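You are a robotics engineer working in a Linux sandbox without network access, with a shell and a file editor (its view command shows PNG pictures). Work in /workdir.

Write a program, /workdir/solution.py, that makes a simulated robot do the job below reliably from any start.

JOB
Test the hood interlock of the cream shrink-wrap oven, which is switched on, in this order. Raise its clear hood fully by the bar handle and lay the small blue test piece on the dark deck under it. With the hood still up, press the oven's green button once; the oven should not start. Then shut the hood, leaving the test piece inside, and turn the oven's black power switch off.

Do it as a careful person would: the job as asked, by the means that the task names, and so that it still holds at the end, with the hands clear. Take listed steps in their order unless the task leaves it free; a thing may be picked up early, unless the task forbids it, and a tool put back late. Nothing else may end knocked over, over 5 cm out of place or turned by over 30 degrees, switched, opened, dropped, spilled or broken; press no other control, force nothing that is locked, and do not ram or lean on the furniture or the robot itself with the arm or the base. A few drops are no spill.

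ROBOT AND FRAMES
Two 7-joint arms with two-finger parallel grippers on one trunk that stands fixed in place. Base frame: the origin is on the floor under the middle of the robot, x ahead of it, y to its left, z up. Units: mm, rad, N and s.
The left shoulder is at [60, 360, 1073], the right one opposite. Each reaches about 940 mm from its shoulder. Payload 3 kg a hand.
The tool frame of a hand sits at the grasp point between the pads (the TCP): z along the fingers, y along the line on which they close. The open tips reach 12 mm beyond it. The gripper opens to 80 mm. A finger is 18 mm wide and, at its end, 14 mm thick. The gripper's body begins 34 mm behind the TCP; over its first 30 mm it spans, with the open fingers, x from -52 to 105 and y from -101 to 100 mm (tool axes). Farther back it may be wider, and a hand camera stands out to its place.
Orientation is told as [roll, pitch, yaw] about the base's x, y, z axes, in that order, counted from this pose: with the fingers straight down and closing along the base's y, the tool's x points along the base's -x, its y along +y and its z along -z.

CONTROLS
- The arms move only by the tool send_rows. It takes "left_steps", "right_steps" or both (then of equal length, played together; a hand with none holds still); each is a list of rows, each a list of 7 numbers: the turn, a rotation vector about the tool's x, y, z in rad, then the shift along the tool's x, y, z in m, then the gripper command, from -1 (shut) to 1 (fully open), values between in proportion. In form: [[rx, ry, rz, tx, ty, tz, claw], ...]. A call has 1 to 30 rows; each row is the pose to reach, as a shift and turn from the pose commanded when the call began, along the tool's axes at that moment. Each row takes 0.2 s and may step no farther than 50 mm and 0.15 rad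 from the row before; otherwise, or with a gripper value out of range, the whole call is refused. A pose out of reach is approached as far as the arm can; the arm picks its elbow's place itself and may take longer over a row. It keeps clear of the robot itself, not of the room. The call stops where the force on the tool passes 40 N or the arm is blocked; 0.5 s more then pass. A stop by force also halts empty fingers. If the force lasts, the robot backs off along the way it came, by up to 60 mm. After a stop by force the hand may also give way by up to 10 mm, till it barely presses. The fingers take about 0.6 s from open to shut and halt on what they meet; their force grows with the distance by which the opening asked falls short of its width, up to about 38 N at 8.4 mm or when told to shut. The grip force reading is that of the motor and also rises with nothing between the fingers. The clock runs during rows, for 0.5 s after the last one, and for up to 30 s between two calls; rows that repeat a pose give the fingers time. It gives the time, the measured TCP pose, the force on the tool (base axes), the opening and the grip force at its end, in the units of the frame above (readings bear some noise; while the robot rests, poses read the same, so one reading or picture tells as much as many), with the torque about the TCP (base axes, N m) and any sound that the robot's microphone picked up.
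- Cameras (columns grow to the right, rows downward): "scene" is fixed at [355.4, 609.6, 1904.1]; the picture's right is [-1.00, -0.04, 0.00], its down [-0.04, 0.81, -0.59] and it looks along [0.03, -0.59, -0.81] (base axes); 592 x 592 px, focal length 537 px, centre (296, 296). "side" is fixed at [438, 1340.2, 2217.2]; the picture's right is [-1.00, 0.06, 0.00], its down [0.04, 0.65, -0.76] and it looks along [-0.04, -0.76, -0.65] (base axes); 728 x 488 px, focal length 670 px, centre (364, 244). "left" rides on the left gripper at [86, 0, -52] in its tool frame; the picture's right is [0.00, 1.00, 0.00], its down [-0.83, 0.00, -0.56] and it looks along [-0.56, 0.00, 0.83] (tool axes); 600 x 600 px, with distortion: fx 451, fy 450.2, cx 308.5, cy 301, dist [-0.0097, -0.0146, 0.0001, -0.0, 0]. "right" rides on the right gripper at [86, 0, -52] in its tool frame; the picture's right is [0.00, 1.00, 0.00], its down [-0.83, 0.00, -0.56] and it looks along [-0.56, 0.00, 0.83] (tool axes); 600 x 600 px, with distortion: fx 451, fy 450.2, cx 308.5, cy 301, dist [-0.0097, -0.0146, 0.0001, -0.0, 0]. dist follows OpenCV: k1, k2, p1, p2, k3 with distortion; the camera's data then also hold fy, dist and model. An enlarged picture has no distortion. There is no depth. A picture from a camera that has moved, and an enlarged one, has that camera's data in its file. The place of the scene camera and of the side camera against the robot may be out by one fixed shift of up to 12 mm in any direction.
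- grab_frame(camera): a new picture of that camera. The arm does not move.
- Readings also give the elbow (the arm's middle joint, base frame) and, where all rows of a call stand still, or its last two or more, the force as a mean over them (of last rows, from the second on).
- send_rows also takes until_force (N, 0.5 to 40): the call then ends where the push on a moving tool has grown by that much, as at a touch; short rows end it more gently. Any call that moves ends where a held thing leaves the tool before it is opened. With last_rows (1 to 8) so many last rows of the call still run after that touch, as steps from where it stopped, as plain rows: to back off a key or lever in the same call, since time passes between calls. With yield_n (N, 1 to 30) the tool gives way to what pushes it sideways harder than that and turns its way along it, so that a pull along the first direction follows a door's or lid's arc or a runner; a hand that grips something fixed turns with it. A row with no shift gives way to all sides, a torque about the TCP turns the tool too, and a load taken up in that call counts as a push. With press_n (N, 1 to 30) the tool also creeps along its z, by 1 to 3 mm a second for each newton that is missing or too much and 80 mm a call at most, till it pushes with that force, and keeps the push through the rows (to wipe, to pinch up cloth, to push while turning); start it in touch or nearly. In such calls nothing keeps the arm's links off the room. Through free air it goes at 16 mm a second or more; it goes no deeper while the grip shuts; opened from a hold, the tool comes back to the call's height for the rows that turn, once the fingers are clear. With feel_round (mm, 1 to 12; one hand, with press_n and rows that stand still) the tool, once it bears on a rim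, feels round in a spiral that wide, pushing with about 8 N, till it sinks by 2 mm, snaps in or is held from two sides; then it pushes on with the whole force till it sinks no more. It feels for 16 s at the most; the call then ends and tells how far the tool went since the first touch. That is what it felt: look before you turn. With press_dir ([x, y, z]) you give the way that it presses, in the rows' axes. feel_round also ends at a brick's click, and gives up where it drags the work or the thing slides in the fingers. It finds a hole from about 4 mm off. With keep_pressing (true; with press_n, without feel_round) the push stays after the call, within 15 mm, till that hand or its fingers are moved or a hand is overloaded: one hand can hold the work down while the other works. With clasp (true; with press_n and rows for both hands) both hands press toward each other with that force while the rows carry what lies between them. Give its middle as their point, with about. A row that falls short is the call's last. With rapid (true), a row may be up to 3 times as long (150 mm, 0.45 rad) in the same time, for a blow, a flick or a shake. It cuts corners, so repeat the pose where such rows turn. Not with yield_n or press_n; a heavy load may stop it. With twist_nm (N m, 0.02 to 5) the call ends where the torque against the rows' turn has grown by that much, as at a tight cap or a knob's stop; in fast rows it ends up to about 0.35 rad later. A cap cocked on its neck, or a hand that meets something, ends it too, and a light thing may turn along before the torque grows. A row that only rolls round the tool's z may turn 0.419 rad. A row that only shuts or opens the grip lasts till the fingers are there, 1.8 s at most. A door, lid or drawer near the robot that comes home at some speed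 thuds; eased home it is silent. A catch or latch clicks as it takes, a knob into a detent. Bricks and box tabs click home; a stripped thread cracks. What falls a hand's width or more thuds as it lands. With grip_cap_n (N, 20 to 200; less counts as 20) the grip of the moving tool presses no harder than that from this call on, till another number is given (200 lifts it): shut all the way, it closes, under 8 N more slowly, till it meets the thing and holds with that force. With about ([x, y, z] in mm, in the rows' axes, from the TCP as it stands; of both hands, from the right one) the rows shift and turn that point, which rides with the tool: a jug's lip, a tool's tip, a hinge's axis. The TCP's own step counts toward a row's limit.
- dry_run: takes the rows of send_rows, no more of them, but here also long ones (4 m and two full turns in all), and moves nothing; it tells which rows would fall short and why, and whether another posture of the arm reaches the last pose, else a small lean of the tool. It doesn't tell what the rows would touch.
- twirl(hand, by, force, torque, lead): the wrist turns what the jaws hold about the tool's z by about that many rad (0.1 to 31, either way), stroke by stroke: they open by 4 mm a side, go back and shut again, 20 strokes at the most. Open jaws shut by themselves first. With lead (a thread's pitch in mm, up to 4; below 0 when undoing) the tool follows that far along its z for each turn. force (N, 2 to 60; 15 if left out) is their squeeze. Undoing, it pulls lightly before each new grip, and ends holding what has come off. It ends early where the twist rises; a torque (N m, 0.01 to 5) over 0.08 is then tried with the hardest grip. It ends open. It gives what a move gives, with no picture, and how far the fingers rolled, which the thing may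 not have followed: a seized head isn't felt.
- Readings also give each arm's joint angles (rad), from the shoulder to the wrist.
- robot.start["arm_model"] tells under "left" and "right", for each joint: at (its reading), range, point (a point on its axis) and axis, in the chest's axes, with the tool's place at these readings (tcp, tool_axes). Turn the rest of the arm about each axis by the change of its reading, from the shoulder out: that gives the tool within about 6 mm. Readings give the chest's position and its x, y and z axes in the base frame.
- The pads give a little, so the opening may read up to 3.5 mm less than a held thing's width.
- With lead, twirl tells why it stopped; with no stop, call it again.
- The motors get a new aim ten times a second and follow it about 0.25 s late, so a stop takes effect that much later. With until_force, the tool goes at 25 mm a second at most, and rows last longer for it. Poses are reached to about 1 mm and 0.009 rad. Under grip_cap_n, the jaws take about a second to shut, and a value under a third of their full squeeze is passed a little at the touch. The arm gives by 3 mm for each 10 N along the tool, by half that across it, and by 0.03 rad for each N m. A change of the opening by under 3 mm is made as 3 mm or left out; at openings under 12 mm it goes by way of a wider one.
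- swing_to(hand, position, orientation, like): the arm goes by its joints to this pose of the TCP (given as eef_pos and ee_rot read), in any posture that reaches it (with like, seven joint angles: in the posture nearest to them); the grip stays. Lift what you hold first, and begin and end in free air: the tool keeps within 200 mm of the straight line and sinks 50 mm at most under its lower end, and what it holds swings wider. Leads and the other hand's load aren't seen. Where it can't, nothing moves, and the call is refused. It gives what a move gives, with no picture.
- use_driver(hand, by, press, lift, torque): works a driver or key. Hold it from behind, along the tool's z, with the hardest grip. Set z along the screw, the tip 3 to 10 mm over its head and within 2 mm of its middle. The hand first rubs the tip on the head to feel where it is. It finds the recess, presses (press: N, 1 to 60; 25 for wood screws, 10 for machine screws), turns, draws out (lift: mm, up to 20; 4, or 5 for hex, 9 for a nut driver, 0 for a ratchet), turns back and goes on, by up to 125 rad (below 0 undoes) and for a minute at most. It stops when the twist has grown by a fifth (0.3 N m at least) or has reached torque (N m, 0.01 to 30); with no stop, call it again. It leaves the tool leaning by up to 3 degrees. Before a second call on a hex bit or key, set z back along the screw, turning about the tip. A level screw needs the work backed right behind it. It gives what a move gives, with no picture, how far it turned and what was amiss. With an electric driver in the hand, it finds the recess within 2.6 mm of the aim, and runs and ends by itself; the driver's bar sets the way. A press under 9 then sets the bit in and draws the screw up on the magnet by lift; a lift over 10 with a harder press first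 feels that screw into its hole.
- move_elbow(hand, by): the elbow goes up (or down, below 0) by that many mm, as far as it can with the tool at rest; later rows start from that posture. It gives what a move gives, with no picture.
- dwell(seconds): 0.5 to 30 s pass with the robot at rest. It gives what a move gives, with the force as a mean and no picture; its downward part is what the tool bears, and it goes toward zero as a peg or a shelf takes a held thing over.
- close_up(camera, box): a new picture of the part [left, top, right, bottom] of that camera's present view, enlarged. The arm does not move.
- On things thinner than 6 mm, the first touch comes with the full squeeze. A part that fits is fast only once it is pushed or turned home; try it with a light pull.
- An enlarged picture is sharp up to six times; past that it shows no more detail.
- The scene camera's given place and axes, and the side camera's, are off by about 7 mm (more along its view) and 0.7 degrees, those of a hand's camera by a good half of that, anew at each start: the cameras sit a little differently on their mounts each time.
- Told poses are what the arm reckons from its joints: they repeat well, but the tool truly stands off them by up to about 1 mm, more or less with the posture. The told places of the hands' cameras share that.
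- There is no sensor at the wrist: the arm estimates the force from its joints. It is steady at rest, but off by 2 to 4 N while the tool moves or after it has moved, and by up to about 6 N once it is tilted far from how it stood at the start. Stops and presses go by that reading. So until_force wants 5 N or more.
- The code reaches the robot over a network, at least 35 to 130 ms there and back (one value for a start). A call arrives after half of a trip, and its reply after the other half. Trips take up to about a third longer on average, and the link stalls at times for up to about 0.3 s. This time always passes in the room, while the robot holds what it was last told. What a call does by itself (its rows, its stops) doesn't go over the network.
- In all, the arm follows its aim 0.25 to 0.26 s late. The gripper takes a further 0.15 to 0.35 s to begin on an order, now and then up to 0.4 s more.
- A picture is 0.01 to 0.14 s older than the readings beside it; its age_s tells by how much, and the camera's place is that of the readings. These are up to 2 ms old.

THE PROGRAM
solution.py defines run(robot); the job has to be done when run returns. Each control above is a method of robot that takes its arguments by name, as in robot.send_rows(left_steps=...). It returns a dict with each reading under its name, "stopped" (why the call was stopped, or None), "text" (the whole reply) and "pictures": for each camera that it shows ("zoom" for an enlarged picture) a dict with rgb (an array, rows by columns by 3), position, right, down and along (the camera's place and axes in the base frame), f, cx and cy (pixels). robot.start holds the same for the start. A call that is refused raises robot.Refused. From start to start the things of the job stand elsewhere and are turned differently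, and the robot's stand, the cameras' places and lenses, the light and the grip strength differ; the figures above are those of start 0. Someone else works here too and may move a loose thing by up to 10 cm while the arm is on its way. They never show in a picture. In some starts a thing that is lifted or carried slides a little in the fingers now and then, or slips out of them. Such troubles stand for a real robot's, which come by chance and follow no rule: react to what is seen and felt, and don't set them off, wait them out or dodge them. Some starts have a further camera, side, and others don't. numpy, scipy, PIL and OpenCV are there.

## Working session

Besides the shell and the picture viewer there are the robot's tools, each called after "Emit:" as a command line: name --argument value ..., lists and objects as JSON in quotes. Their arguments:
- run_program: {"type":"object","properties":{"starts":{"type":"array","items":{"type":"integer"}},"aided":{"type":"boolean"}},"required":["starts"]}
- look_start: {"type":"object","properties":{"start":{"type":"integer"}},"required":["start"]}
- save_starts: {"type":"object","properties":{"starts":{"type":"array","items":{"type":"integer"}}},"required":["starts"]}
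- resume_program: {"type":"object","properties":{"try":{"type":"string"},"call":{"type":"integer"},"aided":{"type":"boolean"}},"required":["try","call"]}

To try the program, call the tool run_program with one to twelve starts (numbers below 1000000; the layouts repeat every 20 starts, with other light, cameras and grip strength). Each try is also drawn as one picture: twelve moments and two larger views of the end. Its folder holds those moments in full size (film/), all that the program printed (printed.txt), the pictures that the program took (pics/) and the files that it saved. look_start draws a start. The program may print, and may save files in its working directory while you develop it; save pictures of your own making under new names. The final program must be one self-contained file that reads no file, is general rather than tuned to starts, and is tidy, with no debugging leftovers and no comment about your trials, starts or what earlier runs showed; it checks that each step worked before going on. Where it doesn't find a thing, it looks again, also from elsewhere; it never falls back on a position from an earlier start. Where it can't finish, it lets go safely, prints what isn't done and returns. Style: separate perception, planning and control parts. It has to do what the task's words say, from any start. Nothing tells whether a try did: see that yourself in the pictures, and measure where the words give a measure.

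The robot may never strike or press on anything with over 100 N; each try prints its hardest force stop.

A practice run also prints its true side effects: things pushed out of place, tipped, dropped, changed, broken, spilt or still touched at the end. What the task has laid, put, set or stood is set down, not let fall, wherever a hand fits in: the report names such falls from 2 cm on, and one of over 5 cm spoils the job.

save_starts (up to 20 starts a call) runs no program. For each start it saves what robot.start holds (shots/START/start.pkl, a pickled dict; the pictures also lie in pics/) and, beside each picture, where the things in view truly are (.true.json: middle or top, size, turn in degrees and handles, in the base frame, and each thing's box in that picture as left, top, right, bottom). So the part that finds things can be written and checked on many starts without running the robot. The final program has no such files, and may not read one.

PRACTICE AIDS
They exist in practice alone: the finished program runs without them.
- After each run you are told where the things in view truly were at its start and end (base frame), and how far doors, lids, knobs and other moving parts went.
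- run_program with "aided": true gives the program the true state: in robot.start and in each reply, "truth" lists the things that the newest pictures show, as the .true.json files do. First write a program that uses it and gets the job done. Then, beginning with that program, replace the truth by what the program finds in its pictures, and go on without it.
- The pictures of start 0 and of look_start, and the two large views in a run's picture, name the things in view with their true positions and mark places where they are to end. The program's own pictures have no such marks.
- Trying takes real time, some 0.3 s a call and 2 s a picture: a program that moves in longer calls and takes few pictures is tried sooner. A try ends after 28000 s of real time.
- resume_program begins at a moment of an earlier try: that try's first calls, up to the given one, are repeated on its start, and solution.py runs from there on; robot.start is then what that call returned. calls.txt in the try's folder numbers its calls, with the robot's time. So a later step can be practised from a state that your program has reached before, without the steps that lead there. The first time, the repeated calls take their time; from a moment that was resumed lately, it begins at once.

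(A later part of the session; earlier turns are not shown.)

```bash
cd /workdir && cat build.sh && wc -l dev/p*.py && cat dev/p0_head.py dev/p1_see.py
```

```text
#!/bin/sh
cd /workdir; cat dev/p0_head.py dev/p1_see.py dev/p2_plan.py dev/p3_ctl.py dev/p4_job.py "$@" > solution.py; python -m py_compile solution.py
  133 dev/p0_head.py
  296 dev/p1_see.py
  430 dev/p2_plan.py
  134 dev/p3_ctl.py
  337 dev/p4_job.py
 1330 total
"""Test the hood interlock of the shrink-wrap oven.

Raise the hood, lay the test piece on the deck, press the green button once,
shut the hood and turn the power off. Lengths are in mm, forces in N.
"""
import contextlib
import itertools
from collections import namedtuple

import cv2
import numpy as np
from scipy import ndimage, optimize
from scipy.spatial.transform import Rotation

HANDS = ("left", "right")


class Unfinished(Exception):
    """A step could not be done."""


def other_hand(hand):
    return HANDS[1 - HANDS.index(hand)]


# ======================================================================
# Geometry
# ======================================================================

X, Y, Z = np.eye(3)
FINGERS_DOWN = np.diag([-1.0, 1.0, -1.0])
FINGER_TIP = 12.0
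CAMERA_PLACE, CAMERA_LEAN = np.array([86.0, 0.0, -52.0]), 34.0


def turn(axis, degrees):
    return Rotation.from_rotvec(np.radians(degrees) * np.asarray(axis, float)).as_matrix()


def dipped(degrees):
    """Tool axes with the fingers along x, dipping by so much, and the camera below them."""
    return turn(Y, degrees - 90) @ FINGERS_DOWN


def unit(vector):
    return vector / np.maximum(np.linalg.norm(vector, axis=-1, keepdims=True), 1e-9)


class Pose:
    """A place and three axes (the columns of `axes`)."""

    def __init__(self, place=(0, 0, 0), axes=np.eye(3)):
        self.place, self.axes = np.array(place, float), np.array(axes, float)

    def __mul__(self, inner):
        return Pose(self.outer(inner.place), self.axes @ inner.axes)

    def inverse(self):
        return Pose(-self.place @ self.axes, self.axes.T)

    def outer(self, points):
        return self.place + np.asarray(points, float) @ self.axes.T

    def inner(self, points):
        return (np.asarray(points, float) - self.place) @ self.axes

    def shifted(self, shift):
        return Pose(self.place + shift, self.axes)

    def backed(self, distance):
        return self.shifted(-distance * self.axes[:, 2])

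    def turn_to(self, other):
        return Rotation.from_matrix(self.axes.T @ other.axes).as_rotvec()

    def toward(self, other, part):
        return Pose(self.place + part * (other.place - self.place),
                    self.axes @ Rotation.from_rotvec(part * self.turn_to(other)).as_matrix())

    def line_to(self, other, step=30.0):
        """Evenly spaced poses from here (left out) to `other`."""
        count = int(np.ceil(max(np.linalg.norm(other.place - self.place) / step,
                                np.linalg.norm(self.turn_to(other)) / 0.13, 1)))
        return [self.toward(other, row / count) for row in range(1, count + 1)]

    @property
    def yaw(self):
        return np.degrees(np.arctan2(self.axes[1, 0], self.axes[0, 0]))


def swung(pivot, axis, degrees):
    """The motion that turns things about a line."""
    axes = turn(axis, degrees)
    return Pose(pivot - axes @ pivot, axes)


def in_sight(eye, points, boxes):
    """Which points are hidden from the eye by none of the boxes, each given by its frame and two corners."""
    seen = np.ones(np.shape(points)[:-1], bool)
    for pose, *corners in boxes:
        parts = [(corner - pose.inner(eye)) / ((points - eye) @ pose.axes + 1e-9) for corner in corners]
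        enter, leave = np.minimum(*parts).max(-1), np.maximum(*parts).min(-1)
        seen &= np.maximum(enter, 0) > np.minimum(leave, 1)
    return seen


# The oven's dimensions, in its own frame: the origin is in the middle of the
# deck, x runs from the front to the hinge, y to the left and z up.
BENCH_Z = -60.0
PANEL_X = -142.0
HINGE = np.array([165.0, 0.0, 6.0])
BAR = np.array([-175.0, 0.0, 40.0])
HOOD_UP = 85.0
BUTTON = np.array([-156.0, -220.0, 90.0])
SWITCH = np.array([-165.0, -220.0, 0.0])
SWITCH_ON, SWITCH_OFF = 45.0, -45.0
OPEN_BENCH = np.array([-40.0, 380.0, BENCH_Z])

# The test piece's frame has its origin in the middle of the upper face, and x along the piece.
PIECE_FLAT, PIECE_ON_EDGE = np.array([90.0, 22.0, 16.0]), np.array([90.0, 16.0, 22.0])
PIECE_RIM = PIECE_FLAT / 2 * [(1, 1, 0), (1, -1, 0), (-1, -1, 0), (-1, 1, 0)]


def hood_at(degrees):
    return swung(HINGE, Y, degrees)


def level_under(place, oven):
    """The height of what lies under a place: the oven's base or the bench."""
    x, y, _ = oven.inner(place)
    return oven.place[2] + (0 if PANEL_X < x < 195 and abs(y) < 155 else BENCH_Z)


# ======================================================================
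# Perception
# ======================================================================

class View:
    """A picture, with the camera that took it and the fingers in front of that."""

    def __init__(self, name, picture, tool=None, opening=None):
        self.name = name
        axes = np.transpose([picture[axis] for axis in ("right", "down", "along")])
        self.told = self.camera = Pose(picture["position"], Rotation.from_matrix(axes).as_matrix())
        self.focal = np.array([picture["f"], picture.get("fy") or picture["f"]], float)
        self.centre = np.array([picture["cx"], picture["cy"]]) - 0.5
        self.lens = np.zeros(5) if picture.get("dist") is None else np.array(picture["dist"])
        self.size = np.array(picture["rgb"].shape[1::-1])
        self.fingers = [] if tool is None else [
            (tool * Pose(axes=turn(Z, side)), (-15, opening / 2 - 5, -60), (15, opening / 2 + 28, 17))
            for side in (0, 180)]
        rgb = cv2.GaussianBlur(np.asarray(picture["rgb"], np.float32), (0, 0), 0.7)
        red, green, blue = np.moveaxis(np.log(rgb + 12), 2, 0)
        self.light = rgb.mean(2)
        self.glow = rgb[..., 0] - rgb[..., 1]
        self.red = np.clip(4 * (red - green - np.abs(green - blue) - 0.08), 0, 1)
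        self.green = np.clip(4 * (green - np.maximum(red, blue) - 0.08), 0, 1)
        self.blue = (rgb[..., 2] - rgb[..., :2].max(2)) / (rgb[..., 2] + 20)

    def pixels(self, points):
        """Where points fall in the picture; those far out of view fall far outside it."""
        local = self.camera.inner(points)
        x, y = np.moveaxis(np.clip(local[..., :2] / np.maximum(local[..., 2:], 1e-3), -1.2, 1.2), -1, 0)
        k1, k2, p1, p2, k3 = self.lens
        square = x * x + y * y
        scale = 1 + square * (k1 + square * (k2 + square * k3)) + 2 * (p1 * y + p2 * x)
        return np.stack([x * scale + p2 * square, y * scale + p1 * square], -1) * self.focal + self.centre

    def sample(self, image, points):
        return ndimage.map_coordinates(image, np.moveaxis(self.pixels(points), -1, 0)[::-1], order=1)

    def grain(self, points):
        """The size of a pixel at each point."""
        return np.maximum(self.camera.inner(points)[..., 2], 30) / self.focal[0]

    def on_level(self, pixel, height):
        """The point at the given height that is seen at about this pixel."""
        ray = self.camera.axes @ (*((pixel - self.centre) / self.focal), 1)
        return self.camera.place + ray * (height - self.camera.place[2]) / min(ray[2], -1e-3)

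    def shows(self, points, screens=()):
        """Which points lie in the picture and behind neither a finger nor one of the given boxes."""
        pixels = self.pixels(points)
        framed = np.all((pixels > 4) & (pixels < self.size - 5), -1)
        return framed & in_sight(self.camera.place, points, [*screens, *self.fingers])


def oven_screens(oven):
    """The parts of the oven that hide others: base, column, film roll, button and switch."""
    return [(oven, *box) for box in [((-138, -153, -50), (190, 153, -2)), ((-139, -284, -50), (190, -156, 171)),
                                     ((-20, -260, 171), (60, -180, 334)), ((-154, -235, 75), (-143, -205, 105)),
                                     ((-170, -234, -14), (-143, -206, 14))]]


def rectangle_edges(middle, first, second, light_inside):
    """A rectangle's outline in short stretches: each one's middle, span, way to the light side and facing."""
    facing = unit(np.cross(first, second))
    stretches = []
    for across, along in ((first, second), (-first, second), (second, first), (-second, first)):
        length = 2 * np.linalg.norm(along) - 6
        count = int(np.ceil(length / 28))
        span = unit(along) * length / count
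        stretches += [(middle + across + span * (index - (count - 1) / 2), span,
                       unit(across) * (-1 if light_inside else 1), facing) for index in range(count)]
    return stretches


def gasket_points():
    """Points along the red gasket round the hood's foot, about its own middle."""
    side = [(143, y, 0) for y in np.arange(-96, 97, 4)]
    corner = [(98, 98, 0) + turn(Z, angle) @ (45 * X) for angle in np.arange(2.5, 90, 5)]
    return np.vstack([np.array(side + corner) @ turn(Z, 90 * quarter).T for quarter in range(4)])


GASKET_MIDDLE = np.array([9.0, 0.0, 4.0])
GASKET = gasket_points()
DISPLAY = np.array([(PANEL_X - 2, y, z) for y in range(-260, -179, 2) for z in range(129, 146, 2)])
EDGES = np.array(rectangle_edges((-140.2, 0, -30), 11 * Z, 100 * Y, False)           # name plate
                 + rectangle_edges((-141.3, -220, 58), 103.7 * Z, 58.7 * Y, False)   # control panel
                 + rectangle_edges((-142.6, -220, 0), 41 * Z, 41 * Y, True)          # switch plate
                 + rectangle_edges((-142.6, -220, 65), 5.5 * Z, 21 * Y, True))       # button label

Marks = namedtuple("Marks", "edges rays expected")


def mark_edges(view, oven, reach):
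    """Find the oven's edges within about `reach` of where they are expected, as rays in the camera's frame."""
    middles = oven.outer(EDGES[:, 0])
    spans, to_light, facings = np.moveaxis(EDGES[:, 1:] @ oven.axes.T, 1, 0)
    sights = unit(middles - view.camera.place)
    lines = middles[:, None] + np.linspace(-0.5, 0.5, 9)[:, None] * spans[:, None]
    edges = np.flatnonzero(view.shows(lines, oven_screens(oven)).all(1) & ((sights * facings).sum(1) < -0.25))
    across = unit(np.cross(sights, spans))
    across = (across * np.sign((across * to_light).sum(1))[:, None])[edges]
    grain = view.grain(middles[edges])[:, None]
    offsets = grain * np.arange(-50, 50.1, 0.5)
    points = lines[edges, None] + (offsets[..., None] * across[:, None])[:, :, None]
    profiles = view.sample(view.light, points)
    framed = ndimage.minimum_filter1d(profiles.min(2), 9) > 0
    profiles = profiles.mean(2)
    rises = ndimage.gaussian_filter1d(profiles, 1.2, order=1)
    contrasts = 6 * rises / (ndimage.uniform_filter1d(profiles, 9) + 15)
    peaks = framed & (rises == ndimage.maximum_filter1d(rises, 7)) & (contrasts > 0.25)
    nearness = offsets / np.maximum(reach, 1.5 * grain)
    scores = (peaks * np.minimum(contrasts, 0.9) * np.maximum(1 - (nearness / 1.6) ** 2, 0))[:, 1:-1]
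    found = np.flatnonzero(scores.max(1) > 0)
    best = scores[found].argmax(1) + 1
    before, top, after = (rises[found, best + step] for step in (-1, 0, 1))
    offset = offsets[found, best] + grain[found, 0] * (after - before) / (4 * (2 * top - before - after) + 1e-6)
    rays = unit(view.camera.inner(middles[edges[found]] + offset[:, None] * across[found]))
    return Marks(edges[found], rays, len(edges))


def small_motion(values):
    return Pose(values[:3], Rotation.from_rotvec(values[3:]).as_matrix())


class Survey:
    """Where the oven stands and how the hand cameras sit on their mounts, fitted together to the edges seen so far."""

    MOUNT_DOUBT = 3.0, 3.0, 5.0, 0.004, 0.004, 0.004
    POSTURE_DOUBT = 0.6, 0.6, 0.6, 0.001, 0.001, 0.001

    def __init__(self, oven):
        self.oven = self.fitted = oven
        self.marks = {}     # by view
        self.errors = {}    # small motions of the camera: by its name for the mount, by view for the arm's posture

    def add(self, view, reach):
        """Refine the fit by a view. Gives whether enough of its edges agree; if not, it is left out."""
        before = self.fitted, dict(self.errors), dict(self.marks)
        self.errors.setdefault(view.name, np.zeros(6))
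        self.errors[view] = np.zeros(6)
        for part in (1, 0.6, 0.3, 0.15):
            self.marks[view] = mark_edges(self.aligned(view), self.seen_in(view), part * reach)
            for leeway in (0.5, 0.25, 0.1):
                self.adjust(leeway * part * reach)
        misses, spreads, _, _ = self.misses(view)
        if np.sum(np.abs(misses) < 2 * spreads) < max(6, 0.5 * self.marks[view].expected):
            self.fitted, self.errors, self.marks = before
            return False
        self.oven = self.seen_in(view)
        return True

    def aligned(self, view):
        """The view, with its camera set as it sits on its mount."""
        view.camera = view.told * small_motion(self.errors.get(view.name, np.zeros(6)))
        return view

    def seen_in(self, view):
        """The oven's pose as the arm reckons places in that view's posture."""
        camera = self.aligned(view).camera
        return camera * small_motion(self.errors[view]).inverse() * camera.inverse() * self.fitted

    def misses(self, view):
        """By how much each ray misses its edge, how much it may, and the rates by the oven's and camera's motion."""
        oven, marks = self.seen_in(view), self.marks[view]
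        middles = oven.outer(EDGES[marks.edges, 0])
        across = unit(np.cross(marks.rays @ view.camera.axes.T, EDGES[marks.edges, 1] @ oven.axes.T))
        local = across @ view.camera.axes
        return (((middles - view.camera.place) * across).sum(1), np.hypot(0.3, 0.6 * view.grain(middles)),
                np.column_stack([across, np.cross(middles - oven.place, across)[:, 2]]),
                -np.hstack([local, np.cross(view.camera.inner(middles), local)]))

    def adjust(self, leeway):
        """One step of a least-squares fit that pays little heed to stray marks."""
        columns = {key: slice(4 + 6 * index, 10 + 6 * index) for index, key in enumerate(self.errors)}
        doubts = [self.MOUNT_DOUBT if key in HANDS else self.POSTURE_DOUBT for key in self.errors]
        normal = np.diag(np.concatenate([(30, 30, 30, 0.1), *doubts]) ** -2.0)
        slope = normal @ np.concatenate([np.zeros(4), *self.errors.values()])
        for view in self.marks:
            misses, spreads, by_oven, by_camera = self.misses(view)
            rates = np.zeros((len(misses), len(normal)))
            rates[:, :4], rates[:, columns[view]], rates[:, columns[view.name]] = by_oven, by_camera, by_camera
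            weighted = rates.T / spreads ** 2 / (1 + (misses / (2 * spreads + leeway)) ** 2) ** 2
            normal, slope = normal + weighted @ rates, slope + weighted @ misses
        step = -np.linalg.solve(normal, slope)
        self.fitted = Pose(self.fitted.place + step[:3], turn(Z, np.degrees(step[3])) @ self.fitted.axes)
        self.errors = {key: error + step[columns[key]] for key, error in self.errors.items()}


def oven_guesses(views):
    """Poses, the likeliest first, of an oven that faces the robot and has its shut hood's gasket where red is seen."""
    cell, half = 5.0, 48
    grid = np.stack(np.meshgrid(np.arange(50, 1300, cell), np.arange(-900, 900, cell), 0, indexing="ij"), -1)[:, :, 0]
    rings = {}
    for yaw in range(0, 90, 3):
        ring = np.zeros((2 * half + 1,) * 2, np.float32)
        np.add.at(ring, tuple(np.round(turn(Z, yaw)[:2] @ GASKET.T / cell).astype(int) + half), 1 / len(GASKET))
        rings[yaw] = cv2.GaussianBlur(ring, (0, 0), 1.0) - cv2.GaussianBlur(ring, (0, 0), 4.0)
    found = []
    for height in range(700, 1150, 10):
        red = sum((1 if view.name in HANDS else 0.6) * view.sample(view.red, grid + height * Z) for view in views)
        for yaw, ring in rings.items():
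            _, score, _, (column, row) = cv2.minMaxLoc(cv2.filter2D(red, -1, ring, borderType=cv2.BORDER_CONSTANT))
            found.append((score, Pose(grid[row, column] + height * Z, turn(Z, yaw))))
    score, ring = max(found, key=lambda each: each[0])
    ovens = [ring * Pose(axes=turn(Z, 90 * quarter)) * Pose(-GASKET_MIDDLE) for quarter in range(4)]
    return sorted((oven for oven in ovens if score > 0.12 and oven.inverse().place[0] < BAR[0]),
                  key=lambda oven: (-sum(centred_on_button(view, oven) is not None for view in views),
                                    oven.inverse().place[0]))


def centred_on_button(view, oven):
    """The oven shifted across the view to put its button on the green patch nearby; None if there is none."""
    middle = oven.outer(BUTTON + 4 * X)
    sight = unit(middle - view.camera.place)
    aside = unit(np.cross(sight, view.camera.axes[:, 1]))
    shifts = np.mgrid[-45:46, -45:46].reshape(2, -1).T @ [aside, np.cross(sight, aside)]
    green = view.sample(view.green, middle + shifts) > 0.5
    return oven.shifted(shifts[green].mean(0)) if 200 < green.sum() < 900 else None


def hood_angle(view, oven):
    """How far the hood stands open, told by its gasket; None where too little of that is seen."""
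    angles = np.arange(-8, HOOD_UP + 8, 0.25)
    gasket = GASKET[GASKET[:, 0] < 0] + GASKET_MIDDLE
    points = np.array([(oven * hood_at(angle)).outer(gasket) for angle in angles])
    shown = view.shows(points, oven_screens(oven)[1:])
    display = view.pixels(oven.outer(DISPLAY + (DISPLAY - DISPLAY.mean(0)) * (0, 0.3, 1.5))).astype(np.int32)
    red = ndimage.maximum_filter(cv2.fillConvexPoly(view.red.copy(), cv2.convexHull(display), 0), 5)
    shares = (shown * view.sample(red, points)).sum(1) / (shown.sum(1) + 10)
    if shares.max() < 0.35:
        return None
    near = np.abs(angles - angles[shares.argmax()]) < 8
    return float(np.average(angles, weights=near * np.maximum(shares - 0.6 * shares.max(), 0)))


def switch_pointer(view, oven):
    """How far clockwise from upright the switch's white mark points; None where that is not seen."""
    angles = np.arange(SWITCH_OFF - 15, SWITCH_ON + 16)
    strip = np.stack(np.meshgrid(-7.5, np.arange(-4.5, 4.6, 0.5), np.arange(5, 13.1), indexing="ij"), -1)[0]
    points = np.array([(oven * Pose(SWITCH, turn(X, angle))).outer(strip) for angle in angles])
    light = view.sample(view.light, points)
    middle, flanks = light[:, 6:-6], np.maximum(light[:, :-12], light[:, 12:])
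    ridges = ((middle - flanks) / (middle + flanks + 10) * view.shows(points[:, 6:-6])).mean(2).max(1)
    if ridges.max() < 0.2:
        return None
    return float(np.average(angles, weights=np.maximum(ridges - 0.7 * ridges.max(), 0)))


def display_lit(view, oven):
    """Whether the display shows its red figures; None where it is out of sight."""
    points = oven.outer(DISPLAY)
    shown = view.shows(points, oven_screens(oven))
    return bool(np.percentile(view.sample(view.glow, points[shown]), 90) > 45) if shown.mean() > 0.5 else None


def fit_piece(view, oven, pixels, level, size):
    """Fit the outline of the piece, lying at this level, to a patch. Gives the misfit (1 is too much) and the pose."""
    rounding = 2.5
    corners = np.array(list(itertools.product((-1, 1), repeat=3))) * (size / 2 - rounding) - size[2] / 2 * Z
    ways = np.array([turn(Z, angle)[:2, 0] for angle in range(0, 360, 10)]).T
    outline = (pixels @ ways).max(0) + 0.3
    patch = np.array([view.on_level(pixel, level + size[2] / 2) for pixel in cv2.convexHull(pixels)[:, 0]])
    middle, sides, yaw = cv2.minAreaRect(patch[:, :2].astype(np.float32))
    x, y, _ = oven.inner((*middle, level))
    if not (60 < max(sides) < 150 and -200 < x < 480 and -160 < y < 680) or level_under(patch.mean(0), oven) != level:
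        return np.inf, None
    grain = view.grain(patch).mean()

    def pose(values):
        return Pose((*values[:2], level + size[2]), turn(Z, values[2]))

    def misfits(values):
        points = pose(values).outer(corners)
        return grain * ((view.pixels(points) @ ways + rounding / view.grain(points)[:, None]).max(0) - outline)

    fit = optimize.least_squares(misfits, (*middle, yaw + 90 * (sides[1] > sides[0])))
    return np.sqrt(np.mean(fit.fun ** 2)) / (2.0 + 0.8 * grain), pose(fit.x)


def find_piece(view, oven):
    """The pose of the test piece, on the bench or the oven; None where it is not seen whole."""
    fits = [(1.0, None)]
    for least in (0.12, 0.2, 0.3):
        blue = (view.blue > least + max(np.median(view.blue), 0)).astype(np.uint8)
        blue = cv2.morphologyEx(blue, cv2.MORPH_CLOSE, np.ones((7, 7), np.uint8))
        patches, _ = cv2.findContours(blue, cv2.RETR_EXTERNAL, cv2.CHAIN_APPROX_NONE)
        fits += [fit_piece(view, oven, patch[:, 0], oven.place[2] + level, size)
                 for patch in patches if cv2.contourArea(patch) > 25
                 for level in (0, BENCH_Z) for size in (PIECE_FLAT, PIECE_ON_EDGE)]
    return min(fits, key=lambda fit: fit[0])[1]


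def on_deck(piece, oven):
    return bool(np.all(np.abs(oven.inner(piece.outer(PIECE_RIM))) < (95, 95, 30)))
```

```bash
cd /workdir && cat dev/p2_plan.py
```

```text
# ======================================================================
# Planning
# ======================================================================

Links = namedtuple("Links", "points axes tcp tool")

FINGER_BALLS = [(0, y, z, 14) for y in (-48, -24, 0, 24, 48) for z in (0, -22)]
HAND_BALLS = ([(0, y, z, 21) for y in (-80, -54, -27, 0, 27, 54, 80) for z in (-55, -84)]
              + [(x, y, -42, 8) for x in (-12, 12) for y in (-92, -75, -58, 58, 75, 92)]
              + [(0, -70, -125, 24), (0, 70, -125, 24),
                 (-39, 0, -57, 21), (-39, 0, -70, 21), (92, 0, -62, 23), (55, 0, -82, 14)])
TOOL_BALLS = np.array(FINGER_BALLS + HAND_BALLS, float)
FINGERS = slice(0, len(FINGER_BALLS))
HAND = slice(len(FINGER_BALLS), len(TOOL_BALLS))
LINKS = slice(len(TOOL_BALLS), None)
FOREARM = slice(LINKS.start + 5, LINKS.start + 9)
UPPER_ARM = slice(LINKS.start + 12, None)


class Arm:
    """One arm's kinematics and bulk; every method takes many postures at once."""

    def __init__(self, start, hand):
        model = start["arm_model"][hand]
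        chest = Pose(start["chest position"], Rotation.from_matrix(np.transpose(start["chest axes"])).as_matrix())
        self.hand = hand
        self.rest = np.array(model["at"])
        self.low, self.high = np.transpose(model["range"])
        self.points = chest.outer(model["point"])
        self.axes = unit(np.array(model["axis"]) @ chest.axes.T)
        self.tool = chest * Pose(model["tcp"], Rotation.from_matrix(np.transpose(model["tool_axes"])).as_matrix())
        self.shoulder = self.points[1]

    def links(self, joints):
        joints = np.atleast_2d(joints)
        frame, shift = np.broadcast_to(np.eye(3), (len(joints), 3, 3)), np.zeros((len(joints), 3))
        points, axes = [], []
        for point, axis, angle in zip(self.points, self.axes, (joints - self.rest).T):
            points.append(frame @ point + shift)
            axes.append(frame @ axis)
            frame = frame @ Rotation.from_rotvec(angle[:, None] * axis).as_matrix()
            shift = points[-1] - frame @ point
        return Links(np.stack(points, 1), np.stack(axes, 1), frame @ self.tool.place + shift, frame @ self.tool.axes)

    def pose(self, joints):
        links = self.links(joints)
        return Pose(links.tcp[0], links.tool[0])

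    def solve(self, joints, places, axes, rounds):
        """Bring each posture to its pose by the least joint motion. Gives the postures and which arrived."""
        for left in range(rounds, -1, -1):
            links = self.links(joints)
            twist = Rotation.from_matrix(axes @ links.tool.transpose(0, 2, 1)).as_rotvec()
            error = np.hstack([(places - links.tcp) / 300, twist])
            size = np.linalg.norm(error, axis=1)
            if not left:
                return joints, size < 0.004
            rates = np.concatenate([np.cross(links.axes, links.tcp[:, None] - links.points) / 300, links.axes], 2)
            normal = rates.transpose(0, 2, 1) @ rates + (3e-4 + 0.05 * size ** 2)[:, None, None] * np.eye(6)
            joints = np.clip(joints + (rates @ np.linalg.solve(normal, error[..., None]))[..., 0], self.low, self.high)

    def joint_room(self, joints):
        """How far each posture is from the nearest joint stop and from a stretched elbow, in rad."""
        return np.minimum(np.minimum(joints - self.low, self.high - joints).min(1), joints[:, 3] - 0.55)

    def balls(self, joints):
        """Balls that cover the arm from the fingers to the shoulder: their middles and radii."""
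        links = self.links(joints)
        shoulder, upper, elbow, wrist, flange = (links.points[:, i] for i in (1, 2, 3, 4, 6))
        along, elbow_axis = links.tool[:, :, 2], links.axes[:, 3]
        forearm = links.axes[:, 4] * np.sign(self.axes[4] @ (self.points[4] - self.points[3]))
        bulge = links.axes[:, 5] * (1 if self.hand == "right" else -1)
        arm = [(flange - 30 * along, 49), (flange - 80 * along, 48), (flange - 120 * along, 50),
               (wrist, 54), (wrist + 75 * bulge, 56),
               (wrist + 85 * bulge - 80 * forearm, 40), (wrist + 65 * bulge - 150 * forearm, 40),
               (wrist - 220 * forearm, 59), (wrist - 295 * forearm, 60),
               (elbow + 52 * elbow_axis, 62), (elbow - 52 * elbow_axis, 62),
               (0.2 * shoulder + 0.8 * upper, 60), (0.42 * shoulder + 0.58 * upper, 60),
               (0.65 * shoulder + 0.35 * upper, 62), (shoulder, 59),
               (shoulder + 72 * links.axes[:, 1], 59), (shoulder - 72 * links.axes[:, 1], 59)]
        tool = links.tcp[:, None] + TOOL_BALLS[:, :3] @ links.tool.transpose(0, 2, 1)
        return (np.concatenate([tool, np.stack([middle for middle, _ in arm], 1)], 1),
                np.concatenate([TOOL_BALLS[:, 3], [radius for _, radius in arm]]))


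def box_gaps(middles, radii, boxes):
    """The gap between each ball and the nearest box."""
    gaps = np.full(middles.shape[:2], np.inf)
    for pose, low, high in boxes:
        local = pose.inner(middles)
        beyond = np.maximum(low - local, local - high)
        gaps = np.minimum(gaps, np.linalg.norm(np.maximum(beyond, 0), axis=2) + np.minimum(beyond.max(2), 0))
    return gaps - radii


def ball_gaps(middles, radii, others, other_radii):
    """For each posture, the least gap between two sets of balls."""
    square = ((middles ** 2).sum(2)[:, :, None] + (others ** 2).sum(2)[:, None]
              - 2 * middles @ others.transpose(0, 2, 1))
    return (np.sqrt(np.maximum(square, 0)) - radii[:, None] - other_radii).min((1, 2))


class Room:
    """What an arm has to keep clear of: the oven, its bench, the trunk and the other arm."""

    TRUNK = [((-215, -505, 0), (172, 505, 742)), ((-210, -40, 740), (-130, 40, 1500)),
             ((-230, -110, 1470), (-30, 110, 1660))]
    FIXED = [((-190, -2000, -920), (520, 2000, BENCH_Z)),        # bench
             ((470, -2000, -920), (600, 2000, 1500)),            # wall with its sockets
             ((PANEL_X, -155, BENCH_Z), (195, 155, 0)),          # oven base
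             ((PANEL_X, -286, BENCH_Z), (195, -154, 174)),       # control column
             ((-158, -236, 74), (PANEL_X, -204, 106)),           # button
             ((-174, -238, -18), (PANEL_X, -202, 18)),           # switch
             ((-30, -270, 174), (150, -170, 375)),               # film roll and its guide rods
             ((190, 155, BENCH_Z), (520, 2000, 120)),            # stock at the back of the bench
             ((-170, 620, BENCH_Z), (520, 2000, -40)),           # foot of the machine on the left
             ((-170, 670, BENCH_Z), (520, 2000, 280)),           # machine on the left
             ((-200, -2000, -920), (520, -370, -10)),            # bench on the right
             ((100, -2000, BENCH_Z), (520, -370, 220)),          # stock on it
             ((-200, -2000, BENCH_Z), (520, -680, 400))]         # machines on it
    HOOD = [((-137, -147, 3), (157, 147, 234)), ((-182, -68, 33), (-137, 68, 47))]

    def __init__(self, arms, postures, oven, hood):
        self.arms, self.postures, self.oven, self.hood = arms, postures, oven, hood

    def room_gaps(self, middles, radii, hood):
        if self.oven is None:
            return box_gaps(middles, radii, [(Pose(), (230, -2000, 0), (2000, 2000, 1290))])
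        boxes = [(self.oven, *box) for box in self.FIXED] + [(self.oven * hood_at(hood), *box) for box in self.HOOD]
        return box_gaps(middles, radii, boxes)

    def robot_gaps(self, arm, middles, radii):
        other = self.arms[other_hand(arm.hand)]
        posts = np.array([[each.shoulder - depth * Z for each in (arm, other) for depth in (90, 160, 235, 300)]])

        def part(which):
            return middles[:, which], radii[which]

        return np.min([box_gaps(middles, radii, [(Pose(), *box) for box in self.TRUNK]).min(1),
                       ball_gaps(*part(slice(UPPER_ARM.start)), posts, np.tile([68, 60, 70, 110], 2)),
                       ball_gaps(*part(slice(FOREARM.start + 2)), *part(UPPER_ARM)),
                       ball_gaps(*part(HAND), *part(FOREARM)) + 10,
                       ball_gaps(middles, radii, *other.balls(self.postures[other.hand])) - 8], 0)

    def work_slack(self, arm, joints, hood=None):
        """Spare room at work, where the fingers may touch and the hand comes close."""
        middles, radii = arm.balls(joints)
        gaps = self.room_gaps(middles, radii, self.hood if hood is None else hood)
        return np.min([3 * (gaps[:, HAND].min(1) - 7), gaps[:, LINKS].min(1) - 20,
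                       self.robot_gaps(arm, middles, radii) - 15, 150 * (arm.joint_room(joints) - 0.05)], 0)

    def travel_slack(self, arm, joints):
        """Spare room on the way, where nothing may come close: at the fingers, hand and links, and to the robot."""
        middles, radii = arm.balls(joints)
        gaps = self.room_gaps(middles, radii, self.hood)
        return np.column_stack([*(gaps[:, part].min(1) - 22 for part in (FINGERS, HAND, LINKS)),
                                self.robot_gaps(arm, middles, radii) - 18])


# A way to do a step: its tool poses in turn, what speaks against it, the
# choice that it stands for and, where the hood moves, the hood's angle at each pose.
Way = namedtuple("Way", "poses cost choice hoods", defaults=(None, None))
Plan = namedtuple("Plan", "merit joints way slack")


def first_postures(room, arm, places, axes, seeds):
    """Postures that reach the poses, from many seeds: the postures and the index of each one's pose."""
    random = np.random.default_rng(0)
    keys = np.round(np.hstack([places, 100 * axes.reshape(-1, 9)])) + 0.0
    _, sample, kind = np.unique(keys, axis=0, return_index=True, return_inverse=True)
    which = np.repeat(sample, seeds)
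    joints = random.uniform(arm.low + 0.3, arm.high - 0.3, (len(which), 7))
    joints[::2, [0, 2]] *= 0.6
    joints[::seeds] = room.postures[arm.hand]
    joints, arrived = arm.solve(joints, places[which], axes[which], 25)
    index, seed = np.nonzero(arrived.reshape(-1, seeds)[kind.ravel()])
    return joints.reshape(-1, seeds, 7)[kind.ravel()[index], seed], index


def rank_plans(room, hand, ways, seeds=80, count=8):
    """The best first postures, each with the way that the arm can follow from it with room to spare."""
    places = np.array([[pose.place for pose in way.poses] for way in ways])
    axes = np.array([[pose.axes for pose in way.poses] for way in ways])
    arm = room.arms[hand]
    first, which = first_postures(room, arm, places[:, 0], axes[:, 0], seeds)
    joints, slack = first, np.full(len(which), np.inf)
    for step, hood in enumerate(ways[0].hoods or [None] * places.shape[1]):
        if not len(which):
            return []
        before = joints
        joints, arrived = arm.solve(joints, places[which, step], axes[which, step], 4 if step else 0)
        spare = [room.work_slack(arm, joints[i:i + 1000], hood) for i in range(0, len(joints), 1000)]
        smoothness = 120 * (0.85 - np.abs(joints - before).max(1))
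        slack = np.min([slack, np.concatenate(spare), smoothness], 0)
        alive = arrived & (slack > 0)
        which, joints, first, slack = which[alive], joints[alive], first[alive], slack[alive]
    travel = np.linalg.norm((first - room.postures[hand]) * [1.5, 1.5, 1.5, 1, 0.7, 0.7, 0.4], axis=1)
    plans = [Plan(min(spare, 35) - ways[index].cost - 3 * length, posture, ways[index], spare)
             for index, posture, spare, length in zip(which, first, slack, travel)]
    best = []
    for plan in sorted(plans, key=lambda plan: -plan.merit):
        if len(best) < count and all(np.abs(plan.joints - kept.joints).max() > 0.4 for kept in best):
            best.append(plan)
    return best


def has_room(room, hand, way, within):
    """Whether the way begins within so far of the tool, and the arm can follow it from its present posture."""
    here = room.arms[hand].pose(room.postures[hand])
    lead_in = here.line_to(way.poses[0], 60)
    hoods = way.hoods and way.hoods[:1] * len(lead_in) + way.hoods
    return (np.linalg.norm(way.poses[0].place - here.place) < within
            and bool(rank_plans(room, hand, [Way([here, *lead_in, *way.poses[1:]], 0, None, hoods)], seeds=1)))


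def find_route(room, hand, goal):
    """Postures that lead from the present one to `goal` by straight, free joint moves; None if there are none."""
    arm, start = room.arms[hand], room.postures[hand]
    random = np.random.default_rng(1)
    ends = np.array([start, goal])
    end_slack = room.travel_slack(arm, ends)

    def free_part(source, target, wanted):
        line = np.linspace(source, target, int(np.abs(target - source).max() / 0.035) + 2)
        away = np.linalg.norm(line[:, None] - ends, axis=2, keepdims=True)
        needed = np.minimum(wanted, (end_slack - 3 + 25 * np.maximum(away - 0.1, 0)).min(1))
        blocked = np.flatnonzero((room.travel_slack(arm, line) < needed).any(1))
        return (line[max(blocked[0] - 3, 0)], False) if len(blocked) else (target, True)

    def grow(tree, target, wanted):
        branch = min(tree, key=lambda each: np.linalg.norm(each[-1] - target))
        reached, arrived = free_part(branch[-1], target, wanted)
        if arrived or np.abs(reached - branch[-1]).max() > 0.05:
            tree.append(branch + [reached])
        return arrived

    def shortened(route, wanted):
        for _ in range(2):
            route = [posture for pair in zip(route, route[1:]) for posture in np.linspace(*pair, 4)[:-1]] + route[-1:]
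            kept = [0]
            while kept[-1] < len(route) - 1:
                kept.append(next(index for index in range(len(route) - 1, kept[-1], -1)
                                 if index == kept[-1] + 1 or free_part(route[kept[-1]], route[index], wanted)[1]))
            route = [route[index] for index in reversed(kept)]
        return route[1:]

    for wanted in (25, 12, 0):
        trees = [[[start]], [[goal]]]
        if grow(trees[0], goal, wanted):
            return [goal]
        for attempt in range(500):
            near, far = trees[::1 if attempt % 2 else -1]
            aim = random.dirichlet([1, 1, 1]) @ [start, goal, arm.rest] + random.normal(0, 0.25 + attempt / 300, 7)
            grow(near, np.clip(aim, arm.low + 0.1, arm.high - 0.1), wanted)
            if grow(far, near[-1][-1], wanted):
                return shortened(trees[0][-1] + trees[1][-1][-2::-1], wanted)
    return None


def route_legs(room, hand, route):
    """Cut a route into legs, each a list of the postures that rows take the arm through.

    Rows set the tool alone and let the elbow stray, so the elbow is put right between legs, away from the ends.
    """
    arm = room.arms[hand]
    line = [room.postures[hand]]
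    for goal in route:
        fine = np.linspace(line[-1], goal, 41)
        links = arm.links(fine)
        turns = Rotation.from_matrix(links.tool[1:] @ links.tool[:-1].transpose(0, 2, 1)).magnitude()
        rows = np.max([np.linalg.norm(np.diff(links.tcp, axis=0), axis=1) / 36, turns / 0.115,
                       np.abs(np.diff(fine, axis=0)).max(1) / 0.12], 0)
        line += list(np.linspace(line[-1], goal, int(40 * rows.max()) + 2)[1:])

    def straying(planned):
        legs = [[planned[0]]]
        for before, posture in zip(planned, planned[1:]):
            pose = arm.pose(posture)
            (strayed, fresh), _ = arm.solve(np.array([legs[-1][-1], before]), pose.place, pose.axes, 4)
            slack = room.travel_slack(arm, np.array([posture, strayed, (posture + strayed) / 2]))
            if np.abs(strayed - posture).max() < 0.45 and np.all(slack > np.minimum(20, slack[0] - 4)):
                legs[-1].append(strayed)
            else:
                legs.append([before, fresh])
        return legs

    off_middle = np.abs(np.linspace(-1, 1, len(line)))
    cut = int(np.argmax(room.travel_slack(arm, np.array(line)).min(1, initial=50) - 10 * off_middle))
    return straying(line[:cut + 1]) + [leg[::-1] for leg in straying(line[cut:][::-1])[::-1]]


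BAR_STANDOFF, BUTTON_STANDOFF, SWITCH_STANDOFF, PIECE_STANDOFF = 45.0, 30.0, 35.0, 110.0


def bar_grasp(oven, choice, hood):
    """The tool pose on the bar. The round bar turns between the pads, so the hand dips less than the hood turns."""
    flip, lean, shut_dip, up_dip = choice
    dip = shut_dip + (up_dip - shut_dip) * hood / HOOD_UP
    return oven * Pose(hood_at(hood).outer(BAR), turn(Y, dip) @ turn(Z, lean) @ dipped(0) @ turn(Z, flip))


def bar_angle(oven, tool):
    """The hood's angle when its bar is held by the tool at about this pose."""
    (x, _, z), (shut_x, _, shut_z) = oven.inner(tool.place) - HINGE, BAR - HINGE
    return float(np.degrees(np.arctan2(z, -x) - np.arctan2(shut_z, -shut_x)))


def hood_ways(oven, source, target):
    hoods = list(np.linspace(source, target, 10))
    ways = []
    for choice in itertools.product((-90, 90), (-25, 0, 25), (5, 18, 30), (25, 45, 65, 90)):
        _, lean, shut_dip, up_dip = choice
        arc = [bar_grasp(oven, choice, hood) for hood in hoods]
        ways.append(Way([arc[0].backed(BAR_STANDOFF), *arc, arc[-1].backed(BAR_STANDOFF)],
                        0.2 * abs(lean) + 0.15 * abs(HOOD_UP + shut_dip - up_dip), choice, [source, *hoods, target]))
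    return ways


def tips_on(point, inward, axes):
    """The tool pose with these axes at which the shut fingertips just meet a face at the given point."""
    corners = np.array([(x, y, FINGER_TIP) for x in (-7, 7) for y in (-13, 13)]) @ axes.T
    depths = corners @ inward
    leading = np.average(corners, 0, np.exp(depths / 4))
    return Pose(point - leading - (depths.max() - leading @ inward) * inward, axes)


def button_touch(oven, choice):
    yaw, dip, roll = choice
    return oven * tips_on(BUTTON, X, turn(Z, yaw) @ dipped(dip) @ turn(Z, roll))


def button_ways(oven):
    ways = []
    for choice in itertools.product((-35, -20, 0, 20, 35), (0, 15, 30, 40), range(-135, 181, 45)):
        yaw, dip, roll = choice
        touch = button_touch(oven, choice)
        ways.append(Way([touch.shifted(-gap * oven.axes[:, 0]) for gap in (BUTTON_STANDOFF, 15, -6)],
                        0.5 * np.hypot(yaw, dip) + 0.02 * abs(roll), choice))
    return ways


def switch_grasp(oven, choice, pointer):
    """The tool pose on the switch's blade, whose pointer stands so many degrees clockwise from upright.

    Where the robot stands close, the hand dips within the blade's plane and slants a little out of it.
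    """
    flip, dips, slants = choice
    dip, slant = (np.interp(pointer, np.linspace(SWITCH_OFF, SWITCH_ON, len(each)), each) for each in (dips, slants))
    return oven * Pose(SWITCH, turn(X, pointer) @ turn(Z, slant) @ dipped(dip) @ turn(Z, flip)).backed(4)


def switch_ways(oven, source):
    ways = []
    all_slants = sorted({(off, middle, on) for off in (-8, 0, 8) for on in (-18, -9, 0, 9, 18)
                         for middle in (on, (on + off) / 2)})
    for choice in itertools.product((0, 180), itertools.product((0, 10, 20, 30), (-10, 0, 10, 25)), all_slants):
        _, dips, slants = choice
        arc = [switch_grasp(oven, choice, pointer) for pointer in np.linspace(source, SWITCH_OFF - 4, 8)]
        ways.append(Way([arc[0].backed(SWITCH_STANDOFF), *arc, arc[-1].backed(SWITCH_STANDOFF)],
                        0.7 * np.abs(slants).sum() + 0.15 * np.ptp(dips) + 0.1 * np.abs(dips).sum(), choice))
    return ways


class Errand:
    """The tool poses of a trip with the test piece: down to it, along with it, and up again."""

    def __init__(self, touch, path, end):
        across = touch.axes[:, 0]
        self.look = touch.shifted(170 * Z + (60 - 207 * across[2]) * unit(across * (1, 1, 0)))
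        self.near = touch.shifted(50 * Z)
        self.touch, self.path, self.end = touch, path, end
        self.poses = [self.look, self.near, touch, *path, end, end.shifted(PIECE_STANDOFF * Z)]

    def blindness(self, oven, piece):
        """From how many of the two places on the way down the oven hides part of the piece."""
        return sum(not in_sight(tool.outer(CAMERA_PLACE), piece.outer(PIECE_RIM - 12 * Z), oven_screens(oven)).all()
                   for tool in (self.look, self.near))


def carry_errand(oven, piece, choice):
    """Take the piece up, carry it low over the bench and away from the bench's edge, and lay it on the deck."""
    flip, pitch, swivel, spot = choice
    height = FINGER_TIP + 3 + 0.05 * abs(pitch)
    grasp = oven.inverse() * piece * Pose((height - PIECE_FLAT[2]) * Z, turn(Z, flip) @ turn(Y, pitch) @ FINGERS_DOWN)
    lay = Pose((*spot, height), turn(Z, swivel) @ grasp.axes)
    lifted, over = grasp.shifted(16 * Z), lay.shifted(20 * Z)
    path = [lifted]
    for part in np.linspace(0, 1, 7):
        straight = lifted.toward(over, part)
        climb = np.clip((380 - straight.place[1]) / 90, 0, 1)
        path.append(Pose(lifted.place + (over.place - lifted.place) * (min(2 * part, 1), part, climb), straight.axes))
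    return Errand(oven * grasp, [oven * pose for pose in path], oven * lay)


def carry_ways(oven, piece):
    ways = []
    for choice in itertools.product((0, 180), (-25, 0, 25), (-90, -45, 0, 45, 90), ((0, 0), (-15, 15), (-35, 35))):
        _, pitch, swivel, spot = choice
        errand = carry_errand(oven, piece, choice)
        cost = 0.5 * abs(pitch) + 0.03 * abs(swivel) + 0.2 * np.hypot(*spot) + 25 * errand.blindness(oven, piece)
        ways.append(Way(errand.poses, cost, choice))
    return ways


def slide_errand(oven, piece, choice):
    """Put the shut fingertips on the piece and slide it toward the open part of the bench."""
    yaw, pitch = choice
    touch = tips_on(piece.place, -Z, oven.axes @ turn(Z, yaw) @ turn(Y, pitch) @ FINGERS_DOWN)
    shift = 110 * unit((oven.outer(OPEN_BENCH) - piece.place) * (1, 1, 0))
    return Errand(touch, [touch.shifted(shift / 2)], touch.shifted(shift))


def slide_ways(oven, piece):
    ways = []
    for choice in itertools.product(range(0, 360, 30), (-25, -12, 0, 12, 25)):
        errand = slide_errand(oven, piece, choice)
        ways.append(Way(errand.poses, 0.5 * abs(choice[1]) + 25 * errand.blindness(oven, piece), choice))
    return ways


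def look_ways(target, heading, distance, elevation):
    """Ways to aim a hand's camera at a point, from about the given heading, distance and elevation."""
    ways = []
    for aside, farther, higher in itertools.product((-30, -15, 0, 15, 30), (-0.2, 0, 0.25), (0, 12, 24)):
        aim = turn(Z, heading + aside) @ turn(Y, elevation + higher)
        eye, axes = target - distance * (1 + farther) * aim[:, 0], aim @ dipped(CAMERA_LEAN)
        ways.append(Way([Pose(eye - axes @ CAMERA_PLACE, axes)], 0.3 * abs(aside) + 30 * abs(farther) + 0.5 * higher))
    return ways
```

```bash
cd /workdir && cat dev/p3_ctl.py
```

```text
# ======================================================================
# Control
# ======================================================================

class Robot:
    """The robot's controls, in terms of poses, with its latest readings."""

    def __init__(self, controls):
        self.controls = controls
        self.readings = dict(controls.start)
        self.arms = {hand: Arm(controls.start, hand) for hand in HANDS}
        self.fixed_cameras = [camera for camera in controls.start["pictures"] if camera not in HANDS]
        self.asked_opening = {hand: self.opening(hand) for hand in HANDS}
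        self.asked_pose = {hand: self.pose(hand) for hand in HANDS}
        self.clicks = 0

    def call(self, name, **arguments):
        reply = getattr(self.controls, name)(**arguments)
        self.readings.update(reply)
        self.clicks += any("heard" in line and "click" in line for line in reply["text"].splitlines())
        return reply

    def pose(self, hand):
        return Pose(self.readings[hand + "_eef_pos"],
                    Rotation.from_euler("xyz", self.readings[hand + "_ee_rot"]).as_matrix() @ FINGERS_DOWN)

    def postures(self):
        return {hand: np.array(self.readings[hand + "_joint angles"]) for hand in HANDS}

    def force(self, hand):
        return np.array(self.readings[hand + "_ft_force"])

    def opening(self, hand):
        return self.readings[hand + "_opening"]

    def view(self, camera, picture=None):
        """A view from the given picture, or else from a new one taken once the arm has settled."""
        if picture is None:
            self.call("dwell", seconds=0.5)
            picture = self.call("grab_frame", camera=camera)["pictures"][camera]
        if camera in HANDS:
            return View(camera, picture, self.pose(camera), self.opening(camera))
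        return View(camera, picture)

    def follow(self, hand, poses, step=42.0, loaded=False, **options):
        """Go through the poses on straight lines, by at most `step` a row. Gives why it was stopped, or None.

        A loaded arm lags behind what it was asked, so its rows count from that and not from where it is.
        """
        def origin():
            return self.asked_pose[hand] if loaded else self.pose(hand)

        claw = float(np.clip(self.asked_opening[hand] / 40 - 1, -1, 1))
        poses = [row for here, there in zip([origin(), *poses], poses) for row in here.line_to(there, step)]
        for first in range(0, len(poses), 30):
            start, batch = origin(), poses[first:first + 30]
            rows = [[*start.turn_to(pose).tolist(), *(start.inner(pose.place) / 1000).tolist(), claw] for pose in batch]
            stopped = self.call("send_rows", **{hand + "_steps": rows}, **options)["stopped"]
            self.asked_pose[hand] = self.pose(hand) if stopped else batch[-1]
            if stopped:
                return stopped
        return None

    def move(self, hand, pose, step=25.0, **options):
        return self.follow(hand, [pose], step, **options)

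    def grip(self, hand, opening):
        """Ask for an opening with the tool at rest, and give the opening reached."""
        self.asked_opening[hand] = opening
        self.follow(hand, [self.asked_pose[hand]] * 4, loaded=True)
        return self.opening(hand)

    def take_hold(self, hand, grasp, least, most):
        """Go in gently and shut the fingers. Gives whether they hold something of the right thickness."""
        for force in (8, 14):
            if not self.move(hand, grasp, until_force=force):
                break
        return np.linalg.norm(self.pose(hand).place - grasp.place) < 4 and least < self.grip(hand, 0) < most

    def touch_down(self, hand, expected):
        """Sink gently to a little under the expected pose, until the tool or what it holds bears on something."""
        for force in (6, 9):
            self.move(hand, expected.shifted(-7 * Z), 2.5, until_force=force)
            if self.pose(hand).place[2] < expected.place[2] + 6:
                return

    def rub(self, hand, shift):
        """Go sideways while pressing down."""
        here = self.pose(hand)
        self.move(hand, here.shifted(shift), 6, press_n=10, press_dir=(-Z @ here.axes).tolist())

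    def press(self, hand, touch, inward):
        """Push a button in, never easing off, till just past its click or to its end. Gives how deep it went."""
        clicks = self.clicks
        self.move(hand, touch.shifted(-4 * inward))
        for depth in range(2, 32, 2):
            clicked = self.clicks > clicks
            stopped = self.move(hand, touch.shifted((depth + 2 if clicked else depth) * inward), 1.5, loaded=True)
            if stopped or clicked or np.linalg.norm(self.force(hand)) > 33:
                break
        return (self.pose(hand).place - touch.place) @ inward

    def set_elbow(self, hand, joints):
        """With the tool where it is, take the posture nearest to the given one."""
        start, pose = self.postures()[hand], self.pose(hand)
        orientation = Rotation.from_matrix(pose.axes @ FINGERS_DOWN).as_euler("xyz")
        with contextlib.suppress(self.controls.Refused):
            for like in np.linspace(start, joints, int(np.abs(joints - start).max() / 0.5) + 2)[1:]:
                if self.call("swing_to", hand=hand, position=pose.place.tolist(),
                             orientation=orientation.tolist(), like=like.tolist())["stopped"]:
                    break
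        self.asked_pose[hand] = self.pose(hand)

    def travel(self, hand, legs):
        """Go along the legs of a route. Gives whether the arm kept to them."""
        def astray(posture):
            return (np.abs(self.postures()[hand] - posture).max() > 0.25
                    or np.linalg.norm(self.pose(hand).place - self.arms[hand].pose(posture).place) > 15)

        poses = []
        for leg, onward in zip(legs, [*legs[1:], None]):
            poses += [self.arms[hand].pose(posture) for posture in leg[1:]]
            if onward and np.abs(onward[0] - leg[-1]).max() < 0.05:
                continue
            if self.follow(hand, poses) or astray(leg[-1]):
                return False
            poses = []
            if onward:
                self.set_elbow(hand, onward[0])
                if astray(onward[0]):
                    return False
        return True
```

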